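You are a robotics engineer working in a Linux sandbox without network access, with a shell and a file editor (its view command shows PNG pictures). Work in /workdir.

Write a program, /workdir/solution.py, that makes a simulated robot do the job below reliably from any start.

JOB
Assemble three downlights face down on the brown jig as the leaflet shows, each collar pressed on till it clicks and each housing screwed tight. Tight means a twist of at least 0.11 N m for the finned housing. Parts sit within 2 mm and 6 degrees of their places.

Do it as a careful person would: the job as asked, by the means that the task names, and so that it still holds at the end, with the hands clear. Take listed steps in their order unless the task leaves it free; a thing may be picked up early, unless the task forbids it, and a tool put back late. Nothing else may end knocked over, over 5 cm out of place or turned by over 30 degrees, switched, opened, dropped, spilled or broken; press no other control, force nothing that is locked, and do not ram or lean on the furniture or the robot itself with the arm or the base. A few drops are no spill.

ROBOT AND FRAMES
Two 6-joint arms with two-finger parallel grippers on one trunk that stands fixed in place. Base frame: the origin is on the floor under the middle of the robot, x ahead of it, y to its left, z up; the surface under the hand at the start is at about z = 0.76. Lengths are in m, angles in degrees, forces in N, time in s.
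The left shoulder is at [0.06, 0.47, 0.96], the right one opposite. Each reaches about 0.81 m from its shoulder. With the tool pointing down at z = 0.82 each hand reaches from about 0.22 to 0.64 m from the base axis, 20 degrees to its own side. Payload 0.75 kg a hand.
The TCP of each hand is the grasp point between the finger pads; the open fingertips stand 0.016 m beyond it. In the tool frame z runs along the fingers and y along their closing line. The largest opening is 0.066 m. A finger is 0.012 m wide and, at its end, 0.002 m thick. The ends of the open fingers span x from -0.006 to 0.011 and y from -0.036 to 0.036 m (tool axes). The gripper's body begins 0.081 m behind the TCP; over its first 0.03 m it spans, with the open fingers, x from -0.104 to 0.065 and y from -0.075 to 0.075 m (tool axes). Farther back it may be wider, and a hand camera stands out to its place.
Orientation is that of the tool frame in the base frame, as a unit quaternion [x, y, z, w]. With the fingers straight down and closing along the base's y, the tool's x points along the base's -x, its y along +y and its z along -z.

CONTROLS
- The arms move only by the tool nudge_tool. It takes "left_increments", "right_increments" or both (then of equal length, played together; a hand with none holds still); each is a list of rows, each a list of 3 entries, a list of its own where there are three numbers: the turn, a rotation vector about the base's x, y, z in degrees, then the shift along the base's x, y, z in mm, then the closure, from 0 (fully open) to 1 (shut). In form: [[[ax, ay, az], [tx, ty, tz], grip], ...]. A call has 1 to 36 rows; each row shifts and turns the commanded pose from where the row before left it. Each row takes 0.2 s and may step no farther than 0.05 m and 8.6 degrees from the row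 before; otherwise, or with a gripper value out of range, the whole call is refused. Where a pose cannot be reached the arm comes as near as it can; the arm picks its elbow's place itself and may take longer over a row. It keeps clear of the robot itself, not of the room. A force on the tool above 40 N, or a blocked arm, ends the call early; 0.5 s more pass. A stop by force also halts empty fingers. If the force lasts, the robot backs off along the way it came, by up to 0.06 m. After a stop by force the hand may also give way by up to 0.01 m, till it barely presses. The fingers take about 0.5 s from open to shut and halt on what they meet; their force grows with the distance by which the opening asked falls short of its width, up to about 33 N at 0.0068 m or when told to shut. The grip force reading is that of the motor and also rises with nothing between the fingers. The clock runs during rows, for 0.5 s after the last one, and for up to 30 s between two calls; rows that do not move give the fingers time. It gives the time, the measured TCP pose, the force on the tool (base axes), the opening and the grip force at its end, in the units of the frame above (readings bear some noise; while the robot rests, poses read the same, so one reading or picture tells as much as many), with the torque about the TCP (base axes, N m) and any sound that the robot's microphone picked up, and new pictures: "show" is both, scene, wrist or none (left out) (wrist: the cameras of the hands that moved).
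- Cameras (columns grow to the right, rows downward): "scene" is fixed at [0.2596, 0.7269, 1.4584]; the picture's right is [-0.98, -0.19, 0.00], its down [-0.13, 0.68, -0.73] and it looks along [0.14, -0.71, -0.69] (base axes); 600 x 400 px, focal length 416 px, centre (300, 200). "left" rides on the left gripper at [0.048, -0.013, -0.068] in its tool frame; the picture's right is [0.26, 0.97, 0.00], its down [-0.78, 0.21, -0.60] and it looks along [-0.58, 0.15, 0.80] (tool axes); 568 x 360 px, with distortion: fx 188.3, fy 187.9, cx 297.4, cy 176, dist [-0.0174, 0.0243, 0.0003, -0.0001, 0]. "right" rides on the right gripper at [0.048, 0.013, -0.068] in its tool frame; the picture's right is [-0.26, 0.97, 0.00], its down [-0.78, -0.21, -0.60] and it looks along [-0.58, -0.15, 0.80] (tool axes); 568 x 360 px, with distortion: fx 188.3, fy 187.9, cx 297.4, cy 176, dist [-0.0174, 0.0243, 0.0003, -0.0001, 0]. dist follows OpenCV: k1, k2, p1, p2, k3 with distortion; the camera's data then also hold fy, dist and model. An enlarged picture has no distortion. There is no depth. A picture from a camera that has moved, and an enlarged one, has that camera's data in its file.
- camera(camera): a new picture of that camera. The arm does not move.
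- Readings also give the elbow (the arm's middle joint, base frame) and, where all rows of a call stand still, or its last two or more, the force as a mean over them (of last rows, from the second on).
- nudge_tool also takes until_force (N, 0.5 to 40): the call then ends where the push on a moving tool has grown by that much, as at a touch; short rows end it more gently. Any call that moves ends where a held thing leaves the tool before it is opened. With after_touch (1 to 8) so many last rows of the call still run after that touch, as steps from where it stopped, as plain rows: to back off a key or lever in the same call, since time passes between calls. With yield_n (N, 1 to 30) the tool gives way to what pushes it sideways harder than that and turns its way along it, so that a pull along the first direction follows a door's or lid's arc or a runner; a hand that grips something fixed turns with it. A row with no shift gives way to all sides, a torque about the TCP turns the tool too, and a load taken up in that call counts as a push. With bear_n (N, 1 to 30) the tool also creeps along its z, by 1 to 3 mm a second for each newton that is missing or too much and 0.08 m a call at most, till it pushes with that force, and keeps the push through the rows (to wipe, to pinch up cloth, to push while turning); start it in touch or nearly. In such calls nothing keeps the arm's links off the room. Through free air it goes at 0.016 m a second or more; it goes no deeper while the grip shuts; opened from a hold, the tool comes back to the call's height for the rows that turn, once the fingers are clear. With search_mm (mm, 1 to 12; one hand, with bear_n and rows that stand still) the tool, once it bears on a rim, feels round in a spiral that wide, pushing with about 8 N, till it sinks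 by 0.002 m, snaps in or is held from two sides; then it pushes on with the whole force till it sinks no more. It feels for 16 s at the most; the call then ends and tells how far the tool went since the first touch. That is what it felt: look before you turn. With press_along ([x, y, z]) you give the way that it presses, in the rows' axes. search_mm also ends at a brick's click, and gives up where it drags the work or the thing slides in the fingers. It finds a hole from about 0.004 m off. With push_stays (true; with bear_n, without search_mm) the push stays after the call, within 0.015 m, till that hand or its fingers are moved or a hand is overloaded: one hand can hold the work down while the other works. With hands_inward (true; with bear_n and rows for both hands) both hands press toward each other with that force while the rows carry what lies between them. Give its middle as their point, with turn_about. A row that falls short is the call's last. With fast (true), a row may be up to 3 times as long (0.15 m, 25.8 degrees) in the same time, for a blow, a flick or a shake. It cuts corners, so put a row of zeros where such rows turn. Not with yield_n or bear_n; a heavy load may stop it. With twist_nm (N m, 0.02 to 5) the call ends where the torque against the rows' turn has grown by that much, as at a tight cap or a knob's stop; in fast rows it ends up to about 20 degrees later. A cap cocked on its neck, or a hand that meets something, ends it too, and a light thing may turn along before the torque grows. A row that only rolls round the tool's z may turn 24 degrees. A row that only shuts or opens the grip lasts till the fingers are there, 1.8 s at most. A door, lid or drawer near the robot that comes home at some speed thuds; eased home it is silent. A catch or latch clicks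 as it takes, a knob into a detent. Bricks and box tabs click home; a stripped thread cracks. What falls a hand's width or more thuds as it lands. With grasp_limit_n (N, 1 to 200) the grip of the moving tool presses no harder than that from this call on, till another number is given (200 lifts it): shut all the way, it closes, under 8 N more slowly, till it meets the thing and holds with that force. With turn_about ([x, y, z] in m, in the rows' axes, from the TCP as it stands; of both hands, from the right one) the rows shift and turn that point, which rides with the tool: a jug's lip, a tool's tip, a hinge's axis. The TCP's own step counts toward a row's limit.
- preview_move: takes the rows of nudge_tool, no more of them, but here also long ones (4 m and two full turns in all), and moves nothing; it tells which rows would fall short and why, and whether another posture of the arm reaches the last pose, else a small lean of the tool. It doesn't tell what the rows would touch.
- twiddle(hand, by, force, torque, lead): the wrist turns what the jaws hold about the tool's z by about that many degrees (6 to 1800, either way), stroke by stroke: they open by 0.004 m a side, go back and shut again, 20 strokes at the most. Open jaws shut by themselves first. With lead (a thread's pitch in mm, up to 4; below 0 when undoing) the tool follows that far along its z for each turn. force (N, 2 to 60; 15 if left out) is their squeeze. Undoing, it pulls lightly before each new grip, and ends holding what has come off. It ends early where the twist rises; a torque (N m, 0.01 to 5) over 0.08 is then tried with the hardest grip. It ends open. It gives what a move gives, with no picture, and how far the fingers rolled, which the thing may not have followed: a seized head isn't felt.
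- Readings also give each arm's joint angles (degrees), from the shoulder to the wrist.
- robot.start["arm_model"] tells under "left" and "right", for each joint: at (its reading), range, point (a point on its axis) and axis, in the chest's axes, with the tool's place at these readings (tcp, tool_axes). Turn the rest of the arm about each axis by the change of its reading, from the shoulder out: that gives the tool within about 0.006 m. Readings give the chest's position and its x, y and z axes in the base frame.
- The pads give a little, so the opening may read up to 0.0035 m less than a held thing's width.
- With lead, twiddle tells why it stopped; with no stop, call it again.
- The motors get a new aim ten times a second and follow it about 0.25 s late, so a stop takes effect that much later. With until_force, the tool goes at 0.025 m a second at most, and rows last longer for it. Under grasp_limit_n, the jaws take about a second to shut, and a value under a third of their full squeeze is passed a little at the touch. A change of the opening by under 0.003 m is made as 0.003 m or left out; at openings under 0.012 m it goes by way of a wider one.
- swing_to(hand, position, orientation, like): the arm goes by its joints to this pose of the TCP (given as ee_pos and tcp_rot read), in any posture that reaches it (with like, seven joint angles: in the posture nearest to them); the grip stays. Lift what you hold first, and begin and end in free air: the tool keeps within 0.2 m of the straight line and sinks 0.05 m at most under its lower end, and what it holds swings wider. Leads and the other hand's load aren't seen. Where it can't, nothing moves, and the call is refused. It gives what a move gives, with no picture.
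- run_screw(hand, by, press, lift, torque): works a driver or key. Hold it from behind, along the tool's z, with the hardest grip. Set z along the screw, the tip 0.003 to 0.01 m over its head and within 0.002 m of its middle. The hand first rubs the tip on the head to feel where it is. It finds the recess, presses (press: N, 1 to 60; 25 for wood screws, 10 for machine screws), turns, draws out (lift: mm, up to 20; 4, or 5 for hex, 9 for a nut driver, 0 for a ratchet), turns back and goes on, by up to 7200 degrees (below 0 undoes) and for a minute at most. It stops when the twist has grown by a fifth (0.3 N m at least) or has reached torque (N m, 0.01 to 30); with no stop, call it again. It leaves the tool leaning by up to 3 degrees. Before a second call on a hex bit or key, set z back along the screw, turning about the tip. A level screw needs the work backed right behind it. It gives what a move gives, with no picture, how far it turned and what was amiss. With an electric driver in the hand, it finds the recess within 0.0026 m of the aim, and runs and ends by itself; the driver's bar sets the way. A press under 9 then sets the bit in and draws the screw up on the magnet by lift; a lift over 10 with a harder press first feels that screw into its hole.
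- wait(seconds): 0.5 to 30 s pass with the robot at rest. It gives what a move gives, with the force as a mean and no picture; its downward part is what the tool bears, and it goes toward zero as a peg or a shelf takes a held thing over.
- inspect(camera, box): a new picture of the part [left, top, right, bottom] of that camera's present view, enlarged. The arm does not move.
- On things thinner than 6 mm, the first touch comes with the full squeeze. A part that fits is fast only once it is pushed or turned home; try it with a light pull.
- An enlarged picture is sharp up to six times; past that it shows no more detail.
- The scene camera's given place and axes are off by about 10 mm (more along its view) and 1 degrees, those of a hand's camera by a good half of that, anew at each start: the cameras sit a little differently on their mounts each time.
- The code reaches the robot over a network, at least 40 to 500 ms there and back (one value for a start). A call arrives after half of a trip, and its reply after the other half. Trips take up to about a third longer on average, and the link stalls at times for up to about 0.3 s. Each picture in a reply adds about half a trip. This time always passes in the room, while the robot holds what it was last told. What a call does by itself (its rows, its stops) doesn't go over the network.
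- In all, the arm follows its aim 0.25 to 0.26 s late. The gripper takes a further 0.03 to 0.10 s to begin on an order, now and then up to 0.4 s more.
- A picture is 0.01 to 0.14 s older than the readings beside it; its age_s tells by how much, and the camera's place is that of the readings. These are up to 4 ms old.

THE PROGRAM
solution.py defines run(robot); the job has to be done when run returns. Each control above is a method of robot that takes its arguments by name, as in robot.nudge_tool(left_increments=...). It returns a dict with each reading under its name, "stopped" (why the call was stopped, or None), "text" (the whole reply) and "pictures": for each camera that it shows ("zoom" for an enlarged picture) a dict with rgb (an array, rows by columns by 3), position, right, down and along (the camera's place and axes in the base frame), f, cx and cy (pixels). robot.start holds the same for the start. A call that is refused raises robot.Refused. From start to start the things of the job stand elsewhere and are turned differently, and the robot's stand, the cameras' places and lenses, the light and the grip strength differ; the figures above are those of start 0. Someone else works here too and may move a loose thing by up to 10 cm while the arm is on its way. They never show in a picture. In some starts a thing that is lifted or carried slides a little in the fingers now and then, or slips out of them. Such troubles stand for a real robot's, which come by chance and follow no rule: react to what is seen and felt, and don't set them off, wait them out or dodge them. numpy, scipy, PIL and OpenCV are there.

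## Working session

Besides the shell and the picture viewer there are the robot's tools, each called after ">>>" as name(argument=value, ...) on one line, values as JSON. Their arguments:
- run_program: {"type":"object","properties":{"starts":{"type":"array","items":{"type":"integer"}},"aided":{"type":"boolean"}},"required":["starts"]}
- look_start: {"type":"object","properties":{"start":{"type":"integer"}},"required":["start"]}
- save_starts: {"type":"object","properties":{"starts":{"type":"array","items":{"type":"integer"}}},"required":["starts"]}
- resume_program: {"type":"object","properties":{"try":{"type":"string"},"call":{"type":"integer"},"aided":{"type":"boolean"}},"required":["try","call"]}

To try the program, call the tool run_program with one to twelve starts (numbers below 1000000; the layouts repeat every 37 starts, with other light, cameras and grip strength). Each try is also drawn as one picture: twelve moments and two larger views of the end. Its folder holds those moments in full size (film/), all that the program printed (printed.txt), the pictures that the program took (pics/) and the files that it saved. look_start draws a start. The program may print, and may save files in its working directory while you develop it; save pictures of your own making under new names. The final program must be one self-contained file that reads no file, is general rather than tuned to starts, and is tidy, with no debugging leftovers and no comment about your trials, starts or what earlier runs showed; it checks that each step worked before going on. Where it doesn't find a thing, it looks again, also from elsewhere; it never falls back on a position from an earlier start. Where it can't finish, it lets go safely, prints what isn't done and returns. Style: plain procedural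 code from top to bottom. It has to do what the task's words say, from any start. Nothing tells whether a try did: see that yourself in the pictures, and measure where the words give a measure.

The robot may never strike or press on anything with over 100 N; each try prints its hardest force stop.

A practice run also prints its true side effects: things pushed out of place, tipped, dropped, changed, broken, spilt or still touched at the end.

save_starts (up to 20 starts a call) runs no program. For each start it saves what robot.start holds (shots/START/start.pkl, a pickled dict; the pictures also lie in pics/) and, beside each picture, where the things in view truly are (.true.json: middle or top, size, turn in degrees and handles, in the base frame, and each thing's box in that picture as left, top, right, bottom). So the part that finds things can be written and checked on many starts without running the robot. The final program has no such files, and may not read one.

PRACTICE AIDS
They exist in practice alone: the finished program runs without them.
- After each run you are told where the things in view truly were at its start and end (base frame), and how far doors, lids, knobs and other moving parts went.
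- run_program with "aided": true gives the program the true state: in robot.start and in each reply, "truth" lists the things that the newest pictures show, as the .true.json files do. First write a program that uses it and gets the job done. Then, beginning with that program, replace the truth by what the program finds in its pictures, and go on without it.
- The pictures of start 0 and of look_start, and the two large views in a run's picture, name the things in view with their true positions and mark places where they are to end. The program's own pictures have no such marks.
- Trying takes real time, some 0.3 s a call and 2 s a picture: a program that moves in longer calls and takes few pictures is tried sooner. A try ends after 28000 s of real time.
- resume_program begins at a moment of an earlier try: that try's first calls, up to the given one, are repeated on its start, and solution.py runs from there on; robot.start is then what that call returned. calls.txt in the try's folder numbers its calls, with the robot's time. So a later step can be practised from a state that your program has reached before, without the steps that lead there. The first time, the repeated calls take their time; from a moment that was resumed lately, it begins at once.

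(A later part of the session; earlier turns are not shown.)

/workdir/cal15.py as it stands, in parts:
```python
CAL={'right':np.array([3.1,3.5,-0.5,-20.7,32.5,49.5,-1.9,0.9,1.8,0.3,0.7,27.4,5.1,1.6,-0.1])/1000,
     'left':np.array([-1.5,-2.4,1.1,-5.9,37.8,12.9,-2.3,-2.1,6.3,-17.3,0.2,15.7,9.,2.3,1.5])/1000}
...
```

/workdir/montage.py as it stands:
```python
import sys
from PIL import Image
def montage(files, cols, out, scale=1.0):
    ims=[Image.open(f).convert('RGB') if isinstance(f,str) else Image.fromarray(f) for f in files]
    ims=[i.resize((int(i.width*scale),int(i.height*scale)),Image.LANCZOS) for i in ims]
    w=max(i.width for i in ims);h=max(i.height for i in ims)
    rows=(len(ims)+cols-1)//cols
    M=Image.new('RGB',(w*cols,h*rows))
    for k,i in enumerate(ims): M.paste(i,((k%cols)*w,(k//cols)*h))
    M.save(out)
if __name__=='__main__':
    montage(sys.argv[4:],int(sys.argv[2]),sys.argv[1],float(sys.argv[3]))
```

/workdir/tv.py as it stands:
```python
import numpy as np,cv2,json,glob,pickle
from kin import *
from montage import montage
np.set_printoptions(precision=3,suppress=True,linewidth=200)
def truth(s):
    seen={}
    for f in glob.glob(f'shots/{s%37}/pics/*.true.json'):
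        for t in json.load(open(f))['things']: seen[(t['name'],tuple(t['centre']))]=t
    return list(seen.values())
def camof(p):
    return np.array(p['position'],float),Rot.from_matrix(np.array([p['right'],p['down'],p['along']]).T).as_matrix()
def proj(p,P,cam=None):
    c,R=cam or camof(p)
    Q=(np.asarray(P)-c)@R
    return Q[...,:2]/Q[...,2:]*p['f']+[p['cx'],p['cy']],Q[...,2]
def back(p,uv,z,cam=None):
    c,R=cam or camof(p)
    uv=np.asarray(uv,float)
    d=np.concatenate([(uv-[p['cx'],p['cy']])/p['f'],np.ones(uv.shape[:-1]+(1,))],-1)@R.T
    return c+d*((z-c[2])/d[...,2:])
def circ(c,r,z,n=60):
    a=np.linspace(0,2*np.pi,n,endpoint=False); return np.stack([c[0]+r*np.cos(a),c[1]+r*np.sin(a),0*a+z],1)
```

View /workdir/v/a.png

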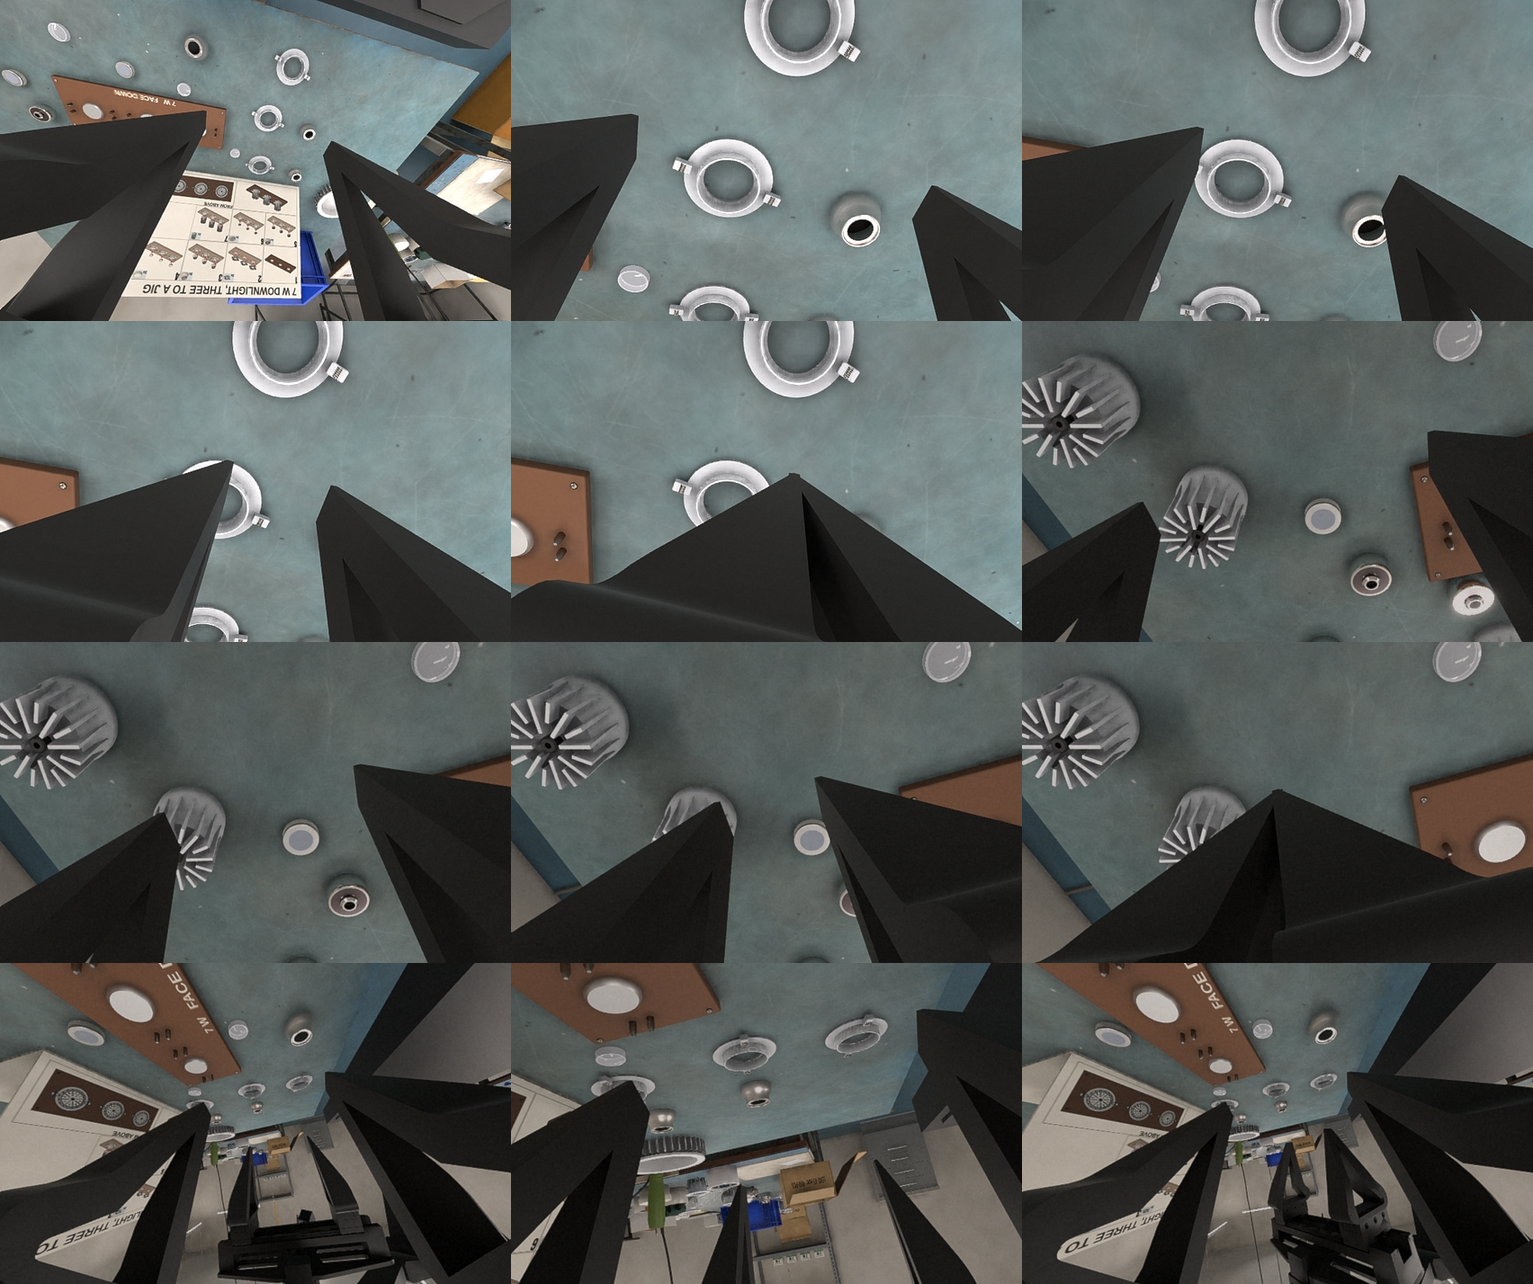

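```bash
mkdir -p /workdir/src; cd /workdir; cat > src/a_geometry.py <<'E'
"""Assembles three downlights on their jig with two arms and their wrist cameras."""
import cv2
import numpy as np
from scipy.ndimage import map_coordinates, maximum_filter
from scipy.optimize import least_squares
from scipy.spatial.transform import Rotation

MM = 0.001
DEG = np.pi / 180
UP = np.array([0.0, 0.0, 1.0])
TABLE = 0.76


# ---------------------------------------------------------------- frames and kinematics

UPPER_ARM, FOREARM, HAND = 0.30585, 0.3, 0.1998
FINGERTIP = 0.016
ELBOW_BEND = 11.227


def frame(position=(0, 0, 0), turn=(0, 0, 0)):
    """A 4 x 4 pose from a position and a rotation vector or matrix."""
    pose = np.eye(4)
    turn = np.asarray(turn, float)
    pose[:3, :3] = turn if turn.ndim == 2 else cv2.Rodrigues(turn)[0]
    pose[:3, 3] = position
    return pose


def inverse(pose):
    return frame(-pose[:3, 3] @ pose[:3, :3], pose[:3, :3].T)


def apply(pose, points):
    return points @ pose[:3, :3].T + pose[:3, 3]


def shifted(pose, shift):
    return frame(pose[:3, 3] + shift, pose[:3, :3])


def difference(pose, origin):
    """Shift and rotation vector that take origin to pose, in the axes they are given in."""
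    turn = Rotation.from_matrix(pose[:3, :3] @ origin[:3, :3].T).as_rotvec()
    return np.r_[pose[:3, 3] - origin[:3, 3], turn]


def wrap(angle, period=2 * np.pi):
    return (angle + period / 2) % period - period / 2


def about_y(angle):
    c, s = np.cos(angle), np.sin(angle)
    return np.array([[c, 0, s], [0, 1, 0], [-s, 0, c]])


def about_z(angle):
    c, s = np.cos(angle), np.sin(angle)
    return np.array([[c, -s, 0], [s, c, 0], [0, 0, 1]])


def leaning(heading, lean):
    """Tool axes with the fingers down, leaning toward a heading, and a level closing line."""
    return about_z(heading) @ about_y(np.pi - lean)


def forward(shoulder, q):
    """Pose of the TCP and the arm's Jacobian at the joint angles q."""
    base = about_z(q[0])
    upper = base @ about_y(q[1])
    fore = upper @ about_y(q[2])
    rolled = fore @ about_z(q[3])
    hand = rolled @ about_y(q[4]) @ about_z(q[5])
    elbow = shoulder + UPPER_ARM * upper[:, 2]
    wrist = elbow + FOREARM * fore[:, 2]
    tcp = wrist + HAND * hand[:, 2]
    axes = np.array([UP, base[:, 1], base[:, 1], fore[:, 2], rolled[:, 1], hand[:, 2]])
    levers = tcp - np.array([shoulder, shoulder, elbow, wrist, wrist, wrist])
    return frame(tcp, hand), np.hstack([np.cross(axes, levers), axes]).T


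def backward(shoulder, pose):
    """Joint angles for a TCP pose; a pose beyond reach gives a straight elbow."""
    wrist = pose[:3, 3] - HAND * pose[:3, 2] - shoulder
    bend = np.clip((wrist @ wrist - UPPER_ARM ** 2 - FOREARM ** 2) / (2 * UPPER_ARM * FOREARM), -1, 1)
    swing, elbow = np.arctan2(wrist[1], wrist[0]), np.arccos(bend)
    lift = (np.arctan2(np.hypot(wrist[0], wrist[1]), wrist[2])
            - np.arctan2(FOREARM * np.sin(elbow), UPPER_ARM + FOREARM * bend))
    m = (about_z(swing) @ about_y(lift + elbow)).T @ pose[:3, :3]
    return np.array([swing, lift, elbow, np.arctan2(m[1, 2], m[0, 2]),
                     np.arccos(np.clip(m[2, 2], -1, 1)), np.arctan2(m[2, 1], -m[2, 0])])


E
python - <<'E'
import pickle,numpy as np,sys
sys.path.insert(0,'src')
from a_geometry import *
np.set_printoptions(precision=4,suppress=True,linewidth=200)
for s in range(0,20,2):
    st=pickle.load(open(f'shots/{s}/start.pkl','rb'))
    for h in ('left','right'):
        p=st['pictures'][h]; T=frame(st[h+'_ee_pos'],Rotation.from_quat(st[h+'_tcp_rot']).as_matrix())
        C=frame(p['position'],np.array([p['right'],p['down'],p['along']]).T); M=inverse(T)@C
        print(s,h,M[:3,3]*1000,M[:3,2],p['f'],p['cx'],p['cy'],st['arm_model'][h]['joints'][0]['point'] if 'joints' in st['arm_model'][h] else '',st['chest position'])
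print({k:v for k,v in p.items() if k!='rgb'}); print(st['arm_model']['left']); print(st.keys())
E
```

```text
0 left [ 48.0249 -13.0767 -67.6835] [-0.5771  0.1527  0.8022] 188.3 297.4 176.0  [-0.0001, -0.0, 0.9599]
0 right [ 47.5371  12.5175 -68.9958] [-0.5779 -0.1523  0.8018] 188.3 297.4 176.0  [-0.0001, -0.0, 0.9599]
2 left [ 47.8499 -12.9188 -67.4568] [-0.5763  0.1533  0.8027] 188.3 297.4 176.0  [-0.0002, -0.0, 0.96]
2 right [ 47.5024  12.26   -68.973 ] [-0.5762 -0.1523  0.803 ] 188.3 297.4 176.0  [-0.0002, -0.0, 0.96]
4 left [ 46.7975 -12.7962 -67.5462] [-0.5767  0.1539  0.8024] 188.3 297.4 176.0  [-0.0, 0.0001, 0.96]
4 right [ 47.1613  12.7226 -68.9017] [-0.577  -0.1524  0.8023] 188.3 297.4 176.0  [-0.0, 0.0001, 0.96]
6 left [ 47.2999 -12.4348 -67.5087] [-0.5758  0.1527  0.8032] 188.3 297.4 176.0  [-0.0001, -0.0, 0.9602]
6 right [ 47.5988  12.6016 -68.6497] [-0.5757 -0.1555  0.8027] 188.3 297.4 176.0  [-0.0001, -0.0, 0.9602]
8 left [ 47.9843 -13.1487 -67.2074] [-0.5764  0.1531  0.8027] 188.3 297.4 176.0  [0.0, 0.0001, 0.9602]
8 right [ 47.4984  12.6635 -68.6778] [-0.5779 -0.1535  0.8015] 188.3 297.4 176.0  [0.0, 0.0001, 0.9602]
10 left [ 47.6639 -12.3859 -67.7211] [-0.5762  0.1542  0.8026] 188.3 297.4 176.0  [0.0, 0.0001, 0.9601]
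10 right [ 47.798   12.9256 -68.806 ] [-0.576  -0.1505  0.8035] 188.3 297.4 176.0  [0.0, 0.0001, 0.9601]
12 left [ 47.4614 -12.0509 -67.5473] [-0.5775  0.1516  0.8022] 188.3 297.4 176.0  [-0.0001, -0.0001, 0.9602]
12 right [ 47.6605  12.6651 -68.6709] [-0.576  -0.1541  0.8028] 188.3 297.4 176.0  [-0.0001, -0.0001, 0.9602]
14 left [ 47.9262 -12.5132 -67.5514] [-0.5774  0.1524  0.8021] 188.3 297.4 176.0  [0.0, 0.0001, 0.9598]
14 right [ 47.2976  12.4278 -68.503 ] [-0.5779 -0.1546  0.8014] 188.3 297.4 176.0  [0.0, 0.0001, 0.9598]
16 left [ 47.7915 -12.2135 -67.5442] [-0.5759  0.1547  0.8027] 188.3 297.4 176.0  [0.0, -0.0, 0.9599]
16 right [ 47.7028  12.321  -69.0983] [-0.5757 -0.1525  0.8033] 188.3 297.4 176.0  [0.0, -0.0, 0.9599]
18 left [ 46.9231 -12.8463 -67.3381] [-0.5757  0.1549  0.8027] 188.3 297.4 176.0  [0.0001, 0.0, 0.9599]
18 right [ 47.2598  12.6272 -68.5997] [-0.5758 -0.1517  0.8033] 188.3 297.4 176.0  [0.0001, 0.0, 0.9599]
{'position': array([ 0.2183, -0.1   ,  1.1427]), 'right': array([ 0.2514,  0.9677, -0.0147]), 'down': array([ 0.7811, -0.1938,  0.5936]), 'along': array([ 0.5716, -0.1607, -0.8046]), 'f': 188.3, 'cx': 297.4, 'cy': 176.0, 'fy': 187.9, 'dist': array([-0.0174,  0.0243,  0.0003, -0.0001,  0.    ]), 'model': 'radial', 'age_s': 0.016}
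{'at': [50.5, 8.69, 0.0, 83.68, 0.19, 88.47, 50.29], 'range': [[-175.0, 175.0], [-104.0, 70.0], [0.0, 0.0], [2.0, 178.0], [-175.0, 175.0], [-105.0, 126.0], [-175.0, 175.0]], 'point': [[0.06, 0.47, -0.048], [0.06, 0.47, 0.0], [0.06, 0.47, 0.0], [0.1263, 0.3896, 0.2876], [0.2534, 0.2354, 0.2793], [0.3169, 0.1583, 0.2752], [0.3157, 0.1593, 0.1704]], 'axis': [[0.0, 0.0, -1.0], [0.7716, 0.6361, 0.0], [0.0, 0.0, 0.0], [0.7716, 0.6361, 0.0], [-0.6356, 0.771, 0.0413], [0.7715, 0.6362, -0.0033], [0.0118, -0.0091, 0.9999]], 'slides': [False, False, False, False, False, False, False], 'tcp': [0.3147, 0.1602, 0.0755], 'tool_axes': [[-0.9999, 0.0027, 0.011], [0.0028, 1.0, 0.0091], [-0.011, 0.0091, -0.9999]]}
dict_keys(['stopped', 'text', 'clock', 'left_ee_pos', 'left_tcp_rot', 'left_contact_force', 'left_ft_torque', 'left_width', 'left_gripper_force', 'left_joint angles', 'left_elbow', 'right_ee_pos', 'right_tcp_rot', 'right_contact_force', 'right_ft_torque', 'right_width', 'right_gripper_force', 'right_joint angles', 'right_elbow', 'chest position', 'chest axes', 'pictures', 'arm_model'])
```

```bash
cd /workdir; cat > t10.py <<'E'
from tv import *
log,shots=pickle.load(open('runs/010_start15/log.pkl','rb'))
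montage([s[2]['rgb'] for s in shots if s[0].split('_')[1] in('pre','up','side35','side70') and s[0].split('_')[0] in ('lens','collar','bowl','housing')],4,'v/a.png',0.85)
log,shots=pickle.load(open('runs/020_start15/log.pkl','rb'))
print([s[0] for s in shots])
montage([s[2]['rgb'] for s in shots][:6],3,'v/b.png',0.9)
E
python t10.py
```

```text
['housing_pre', 'housing_shut', 'housing_hover55', 'housing_hover35', 'housing_hover18', 'housing_down', 'housing_search']
```

View /workdir/v/a.png

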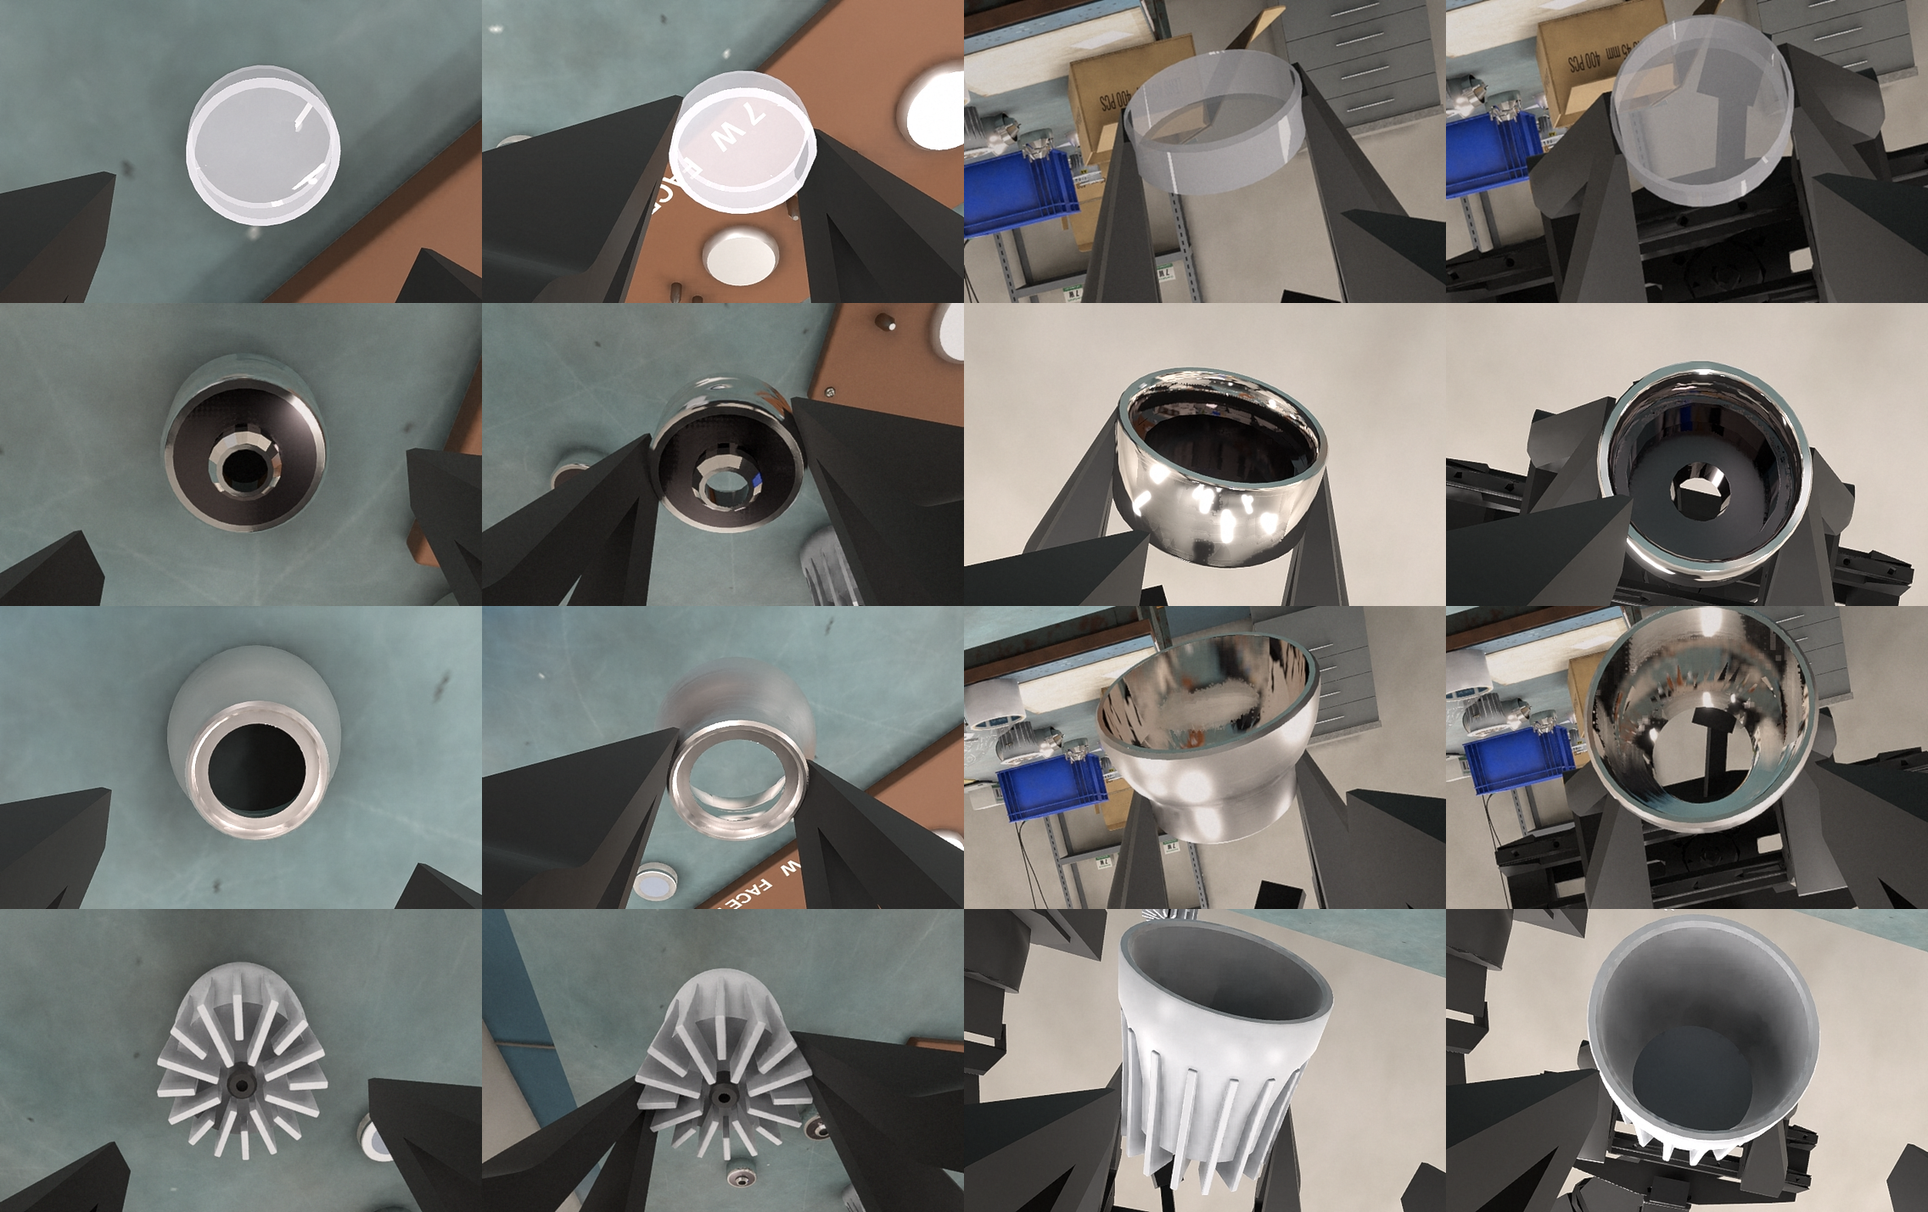

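View /workdir/v/b.png

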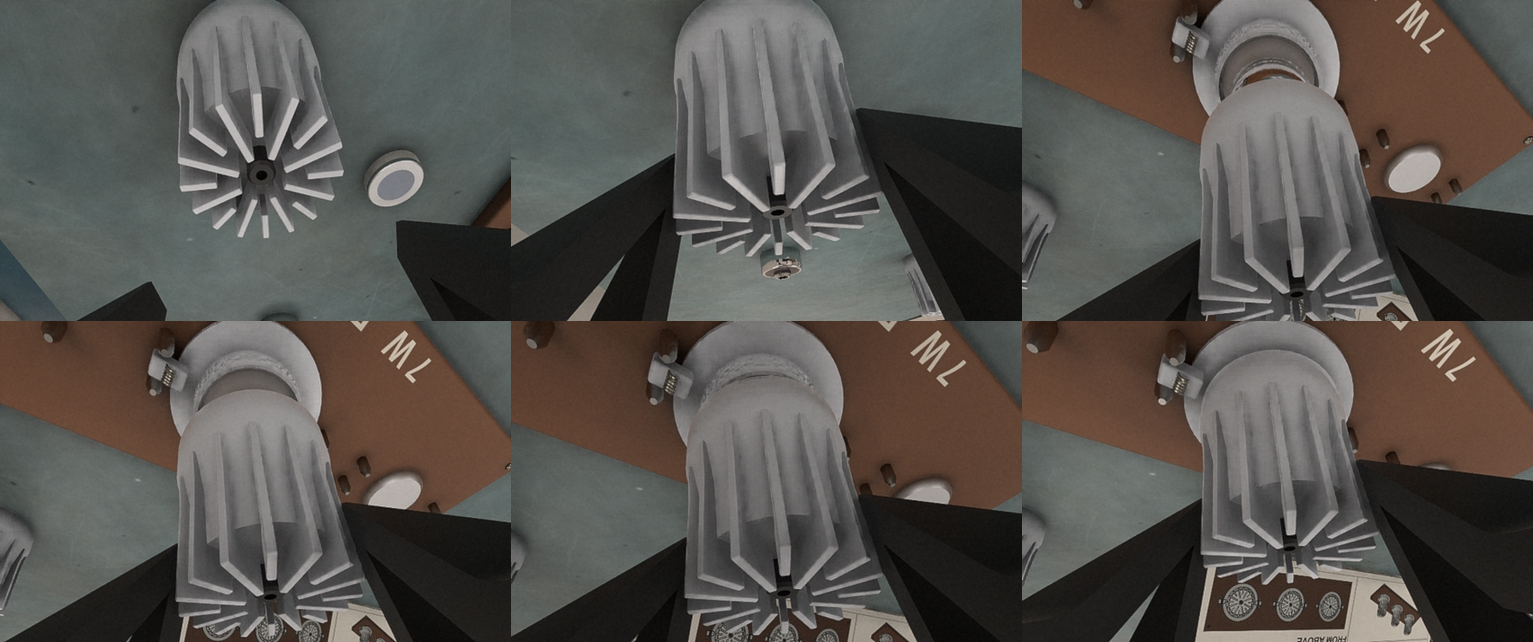

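```bash
cd /workdir; cat > src/c_vision.py <<'E'
# ---------------------------------------------------------------- fitting shapes to pictures

def project(view, points):
    """Pixels and depths of world points."""
    local = (points - view['camera'][:3, 3]) @ view['camera'][:3, :3]
    depth = local[..., 2]
    return local[..., :2] / np.maximum(depth, 1e-3)[..., None] * view['f'] + view['centre'], depth


def sample(image, pixels):
    """Values of an image at pixels of any shape; zero outside of it."""
    grid = pixels.reshape(-1, pixels.shape[-2], 2).astype(np.float32)
    values = cv2.remap(image, grid, None, cv2.INTER_LINEAR)
    return values.reshape(pixels.shape[:-1] + image.shape[2:])


def smooth(rgb, sigma):
    """The picture on a scale that gives edges in the shade the weight of those in the light."""
    return cv2.GaussianBlur(np.sqrt(rgb.astype(np.float32) + 8), (0, 0), sigma)


def edge_directions(image, faint):
    """Per pixel, cosine and sine of twice the edge normal's angle, fading out on faint edges."""
    dx = cv2.Sobel(image, cv2.CV_32F, 1, 0, scale=0.125)
    dy = cv2.Sobel(image, cv2.CV_32F, 0, 1, scale=0.125)
    xx, yy, xy = (dx * dx).sum(2), (dy * dy).sum(2), (dx * dy).sum(2)
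    return np.dstack([xx - yy, 2 * xy]) / (xx + yy + faint ** 2)[..., None]


def edge_normals(view, points, tangents):
    pixels = project(view, points)[0]
    along = project(view, points + 1e-4 * tangents)[0] - pixels
    along /= np.linalg.norm(along, axis=1, keepdims=True) + 1e-12
    return pixels, np.c_[-along[:, 1], along[:, 0]]


def hidden(points, eye, shape, pose):
    """Which points the solid of a round shape hides from the eye."""
    if shape['solid'] is None:
        return np.zeros(len(points), bool)
    local = inverse(pose)
    points, eye = apply(local, points), apply(local, eye)
    rays = (eye - points) / np.linalg.norm(eye - points, axis=1, keepdims=True)
    path = points[:, None] + rays[:, None] * (np.arange(0.7, 90, 0.7) * MM)[:, None]
    cells = np.stack([np.hypot(path[..., 0], path[..., 1]), path[..., 2]], -1) / CELL
    return sample(shape['solid'], cells).max(1) > 0


def visible_edges(view, shape, pose, others=()):
    """The edge points of a shape that the view shows, and their tangents, in the shape's frame."""
    world = apply(pose, shape['points'])
    pixels, depth = project(view, world)
    seen = (depth > 0.02) & (sample(view['free'], pixels) > 0)
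    for other, place in ((shape, pose), *others):
        seen &= ~hidden(world, view['camera'][:3, 3], other, place)
    return shape['points'][seen], shape['tangents'][seen]


def match(view, shape, pose, shifts, others=()):
    """How well the shape's edges lie along those of the picture, for each shift of the pose."""
    points, tangents = visible_edges(view, shape, pose, others)
    if len(points) < 12:
        return np.zeros(len(shifts))
    step = len(points) // 120 + 1
    world = apply(pose, points[::step])
    normals = edge_normals(view, world, tangents[::step] @ pose[:3, :3].T)[1]
    wanted = np.c_[normals[:, 0] ** 2 - normals[:, 1] ** 2, 2 * normals[:, 0] * normals[:, 1]]
    found = sample(view['directions'], project(view, world + shifts[:, None])[0])
    return (found * wanted).sum(2).mean(1)


def nearest_edges(view, pixels, normals, reach):
    """Distance along each normal to the best edge within reach, and how distinct that edge is."""
    steps = np.arange(-reach - 1.5, reach + 1.75, 0.5)
    tangents = np.c_[normals[:, 1], -normals[:, 0]]
    lines = pixels[:, None] + normals[:, None] * steps[:, None]
    profile = sum(sample(view['image'], lines + side * tangents[:, None]) for side in (-1.5, 0, 1.5)) / 3
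    slope = np.linalg.norm(profile[:, 4:] - profile[:, :-4], axis=2)
    usable = cv2.erode(sample(view['free'], lines), np.ones((1, 5)))[:, 3:-3] > 0
    before, here, after = slope[:, :-2], slope[:, 1:-1], slope[:, 2:]
    steps = steps[3:-3]
    peaks = (here >= before) & (here > after) & usable
    merit = peaks * np.sqrt(here) * np.exp(-(steps / reach) ** 2)
    best = np.arange(len(pixels)), merit.argmax(1)
    between = 0.25 * (before - after)[best] / np.minimum((before - 2 * here + after)[best], -1e-6)
    strength = (here * peaks)[best] ** 2
    return steps[best[1]] + np.clip(between, -0.5, 0.5), strength / (strength + 0.45 ** 2)


def refine(view, shape, guess, slack, reaches, others=(), start=None):
    """Fits a pose to the picture's edges.

    slack is how far the guess may be off, as shift and turn. Returns the pose and the share of
    the shape's visible edges that the picture bears out.
    """
    pose = guess if start is None else start
    share = 0.0
    for reach in reaches:
        points, tangents = visible_edges(view, shape, pose, others)
        if len(points) < 12:
            return pose, 0.0
        pixels, normals = edge_normals(view, apply(pose, points), tangents @ pose[:3, :3].T)
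        gaps, strength = nearest_edges(view, pixels, normals, reach)
        targets = pixels + normals * gaps[:, None]
        for _ in range(3):
            world = apply(pose, points)
            pixels, depth = project(view, world)
            gaps = ((targets - pixels) * normals).sum(1)
            toward = np.c_[normals * view['f'], -((pixels - view['centre']) * normals).sum(1)]
            toward = toward / depth[:, None] @ view['camera'][:3, :3].T
            slopes = np.c_[toward, np.cross(world - pose[:3, 3], toward)]
            weights = strength / (1 + (gaps / (0.25 * reach)) ** 2) / reach ** 2
            normal = slopes.T @ (slopes * weights[:, None]) + np.diag(slack ** -2.0)
            step = np.linalg.solve(normal, slopes.T @ (weights * gaps) - difference(pose, guess) / slack ** 2)
            pose = frame(pose[:3, 3] + step[:3], cv2.Rodrigues(step[3:])[0] @ pose[:3, :3])
        share = float(np.mean(strength * (np.abs(gaps) < 1.2)))
    return pose, share


E
cat > dv.py <<'E'
"""dev helpers: loads the src pieces into one namespace"""
import glob,pickle,json,sys,os
exec(''.join(open(f).read() for f in sorted(glob.glob('/workdir/src/*.py'))))
from montage import montage
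np.set_printoptions(precision=3,suppress=True,linewidth=200)
def truth(s):
    seen={}
    for f in glob.glob(f'/workdir/shots/{s%37}/pics/*.true.json'):
        for t in json.load(open(f))['things']: seen[(t['name'],tuple(t['centre']))]=t
    return list(seen.values())
from cal15 import CAL
SH={'left':np.array([0.06,0.47,0.96]),'right':np.array([0.06,-0.47,0.96])}
def nominal(h):
    s=1 if h=='right' else -1
    R=np.array([[-0.25624*s,0.96661,0],[-0.77551,-0.20571*s,-0.59689],[-0.577,-0.15279*s,0.80233]]).T
    return frame([0.0475,0.0126*s,-0.06885 if s>0 else -0.06735],Rotation.from_matrix(R).as_matrix())
def oldview(shot,mask=True):
    tag,h,p,cmd,r=shot; c=CAL[h]
    C=frame(p['position'],Rotation.from_matrix(np.array([p['right'],p['down'],p['along']]).T).as_matrix()); M=nominal(h)
    q=backward(SH[h],C@inverse(M)); T=shifted(forward(SH[h],q+c[:6])[0],c[12:])
    M=frame(M[:3,3]+c[6:9],cv2.Rodrigues(c[9:12])[0]@M[:3,:3])
    free=np.zeros(p['rgb'].shape[:2],'u1'); free[3:-3,3:-3]=1
    im=smooth(p['rgb'],0.8)
    return dict(rgb=p['rgb'],f=p['f'],centre=np.array([p['cx'],p['cy']]),camera=T@M,tool=T,mount=M,free=free,image=im,directions=edge_directions(smooth(p['rgb'],1.5),0.12),width=r[h+'_width'],tag=tag,hand=h)
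def draw(view,items,scale=2):
    im=cv2.resize(view['rgb'],None,fx=scale,fy=scale,interpolation=cv2.INTER_CUBIC)
    for P,col in items:
        for u,v in project(view,P)[0]:
            if abs(u)<2000 and abs(v)<2000: cv2.circle(im,(int((u+.5)*scale*16-8),int((v+.5)*scale*16-8)),14,col,-1,cv2.LINE_AA,4)
    return im
E
cat > m1.py <<'E'
from dv import *
CELL=0.2e-3
import dv; dv.CELL=CELL
shots=[s for s in pickle.load(open('runs/007_start15/log.pkl','rb'))[1] if s[0]=='finger']
V=[oldview(s) for s in shots]
print([(v['hand'],v['width'],v['f']) for v in V])
P=dict(ax=6.,ay=2.,az=16.,bx=25.,by=28.,cx=6.,dx=-6.,ex=-25.,ey=0,cy=0.)
def fingers(P,w):
    pts=[];tan=[]
    for s in (-1,1):
        for a,b,n,t0,t1 in (((P['ax'],P['ay'],16),(P['bx'],P['by'],-44),20,0.03,0.45),((P['cx'],P['cy'],16),(P['dx'],P['cy'],16),8,0.15,0.85),((P['dx'],P['cy'],16),(P['ex'],P['ey'],-44),20,0.03,0.5)):
            a=(np.array(a)*MM+[0,w/2,0])*[1,s,1]; b=(np.array(b)*MM+[0,w/2,0])*[1,s,1]
            pts.append(a+(b-a)*np.linspace(t0,t1,n)[:,None]); tan.append(np.tile((b-a)/np.linalg.norm(b-a),(n,1)))
    return dict(points=np.vstack(pts),tangents=np.vstack(tan),solid=None)
if __name__=='__main__':
    montage([draw(v,[(apply(v['tool'],fingers(P,v['width'])['points']),(255,0,0))],1.5) for v in V],2,'v/a.png',0.8)
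E
python m1.py
```

```text
Traceback (most recent call last):
  File "/workdir/m1.py", line 1, in <module>
    from dv import *
  File "/workdir/dv.py", line 11, in <module>
    from cal15 import CAL
  File "/workdir/cal15.py", line 1, in <module>
    CAL={'right':np.array([3.1,3.5,-0.5,-20.7,32.5,49.5,-1.9,0.9,1.8,0.3,0.7,27.4,5.1,1.6,-0.1])/1000,
                 ^^
NameError: name 'np' is not defined
```

View /workdir/v/a.png

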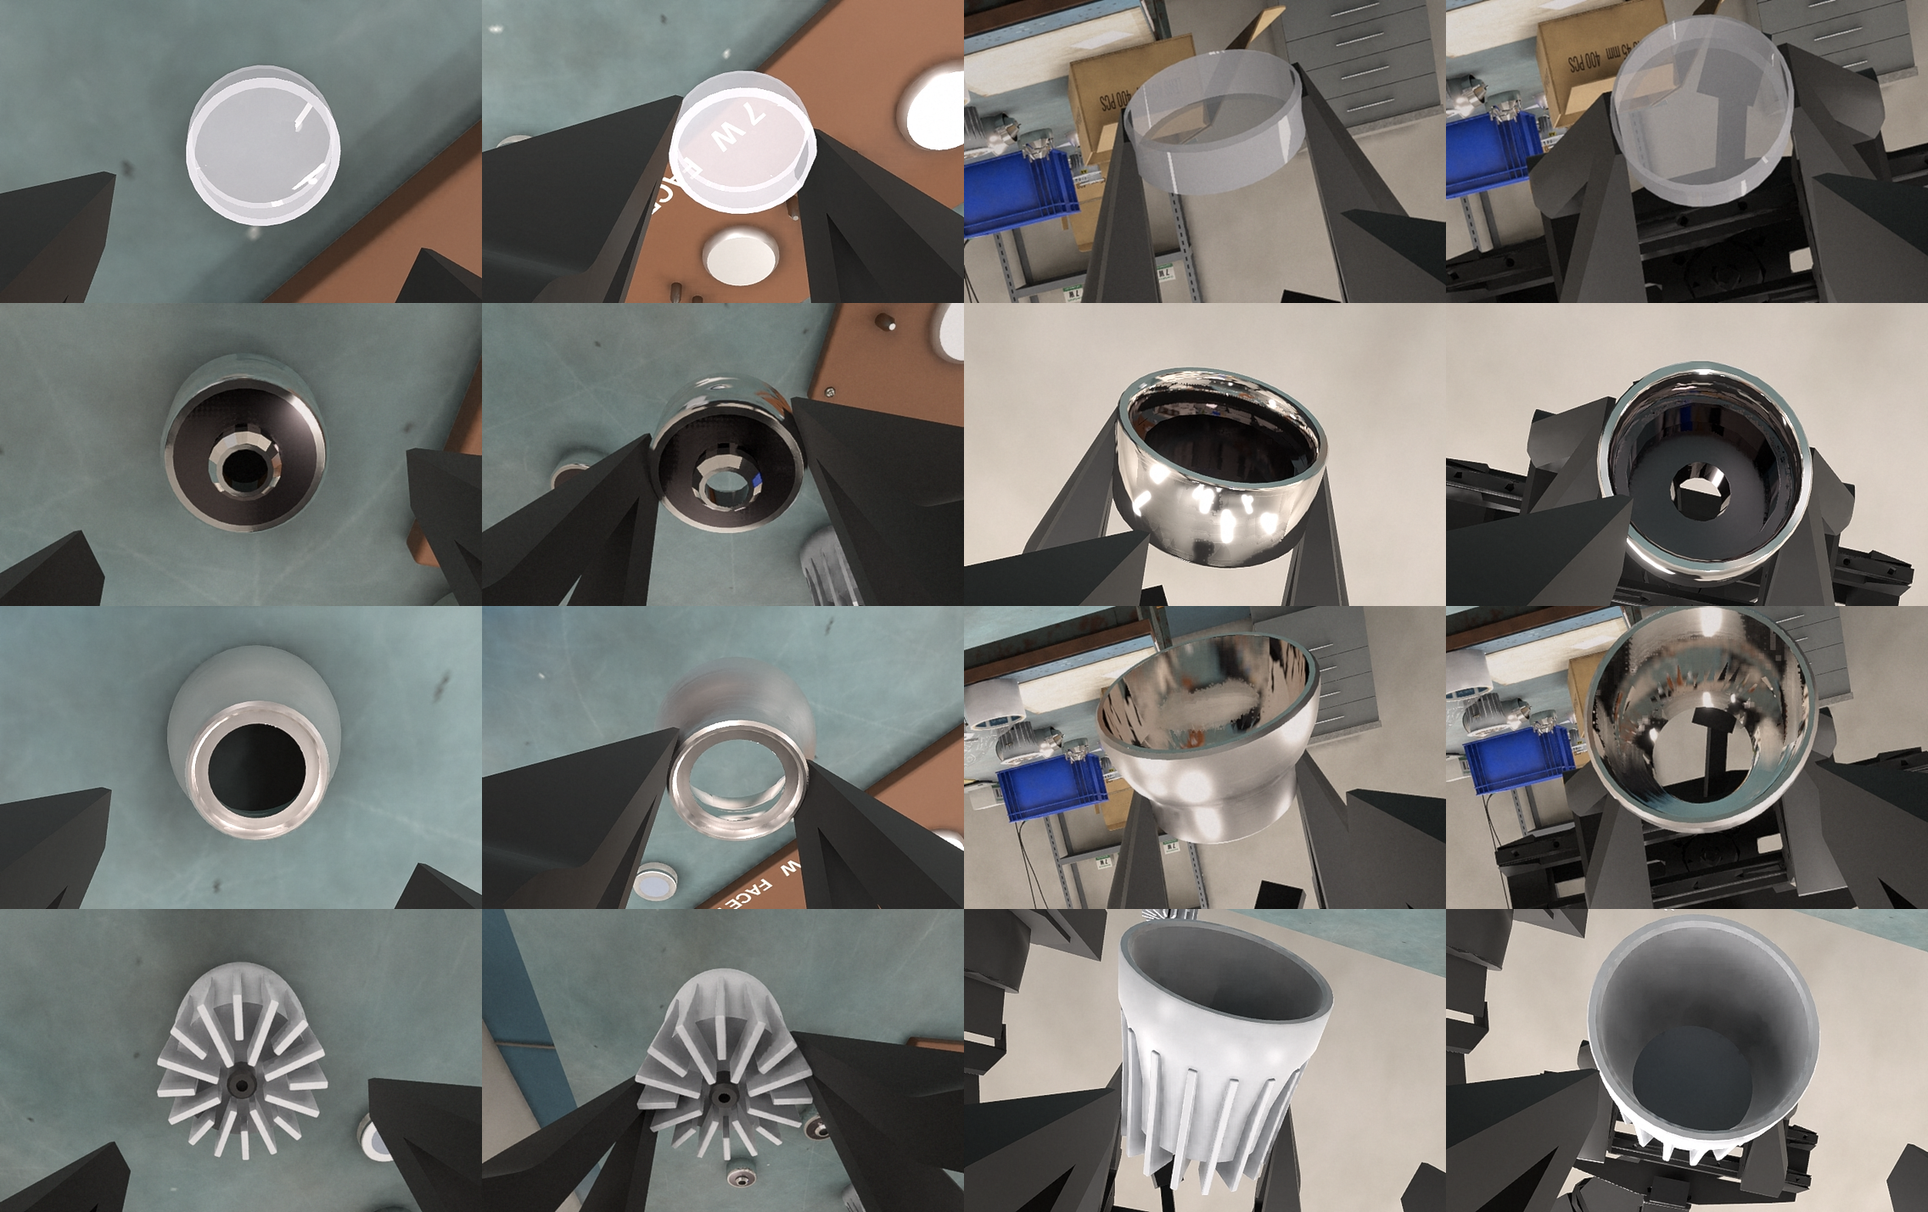

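```bash
cd /workdir; sed -i "s/^from cal15 import CAL/exec(open('\/workdir\/cal15.py').read().split('def qof')[0]); CELL=0.2e-3/" dv.py; python m1.py
```

```text
[('left', 0.066, 440.4), ('left', 0.044, 440.4), ('left', 0.022, 440.4), ('left', 0.0, 440.4), ('right', 0.066, 440.4), ('right', 0.044, 440.4), ('right', 0.022, 440.4), ('right', 0.0, 440.4)]
```

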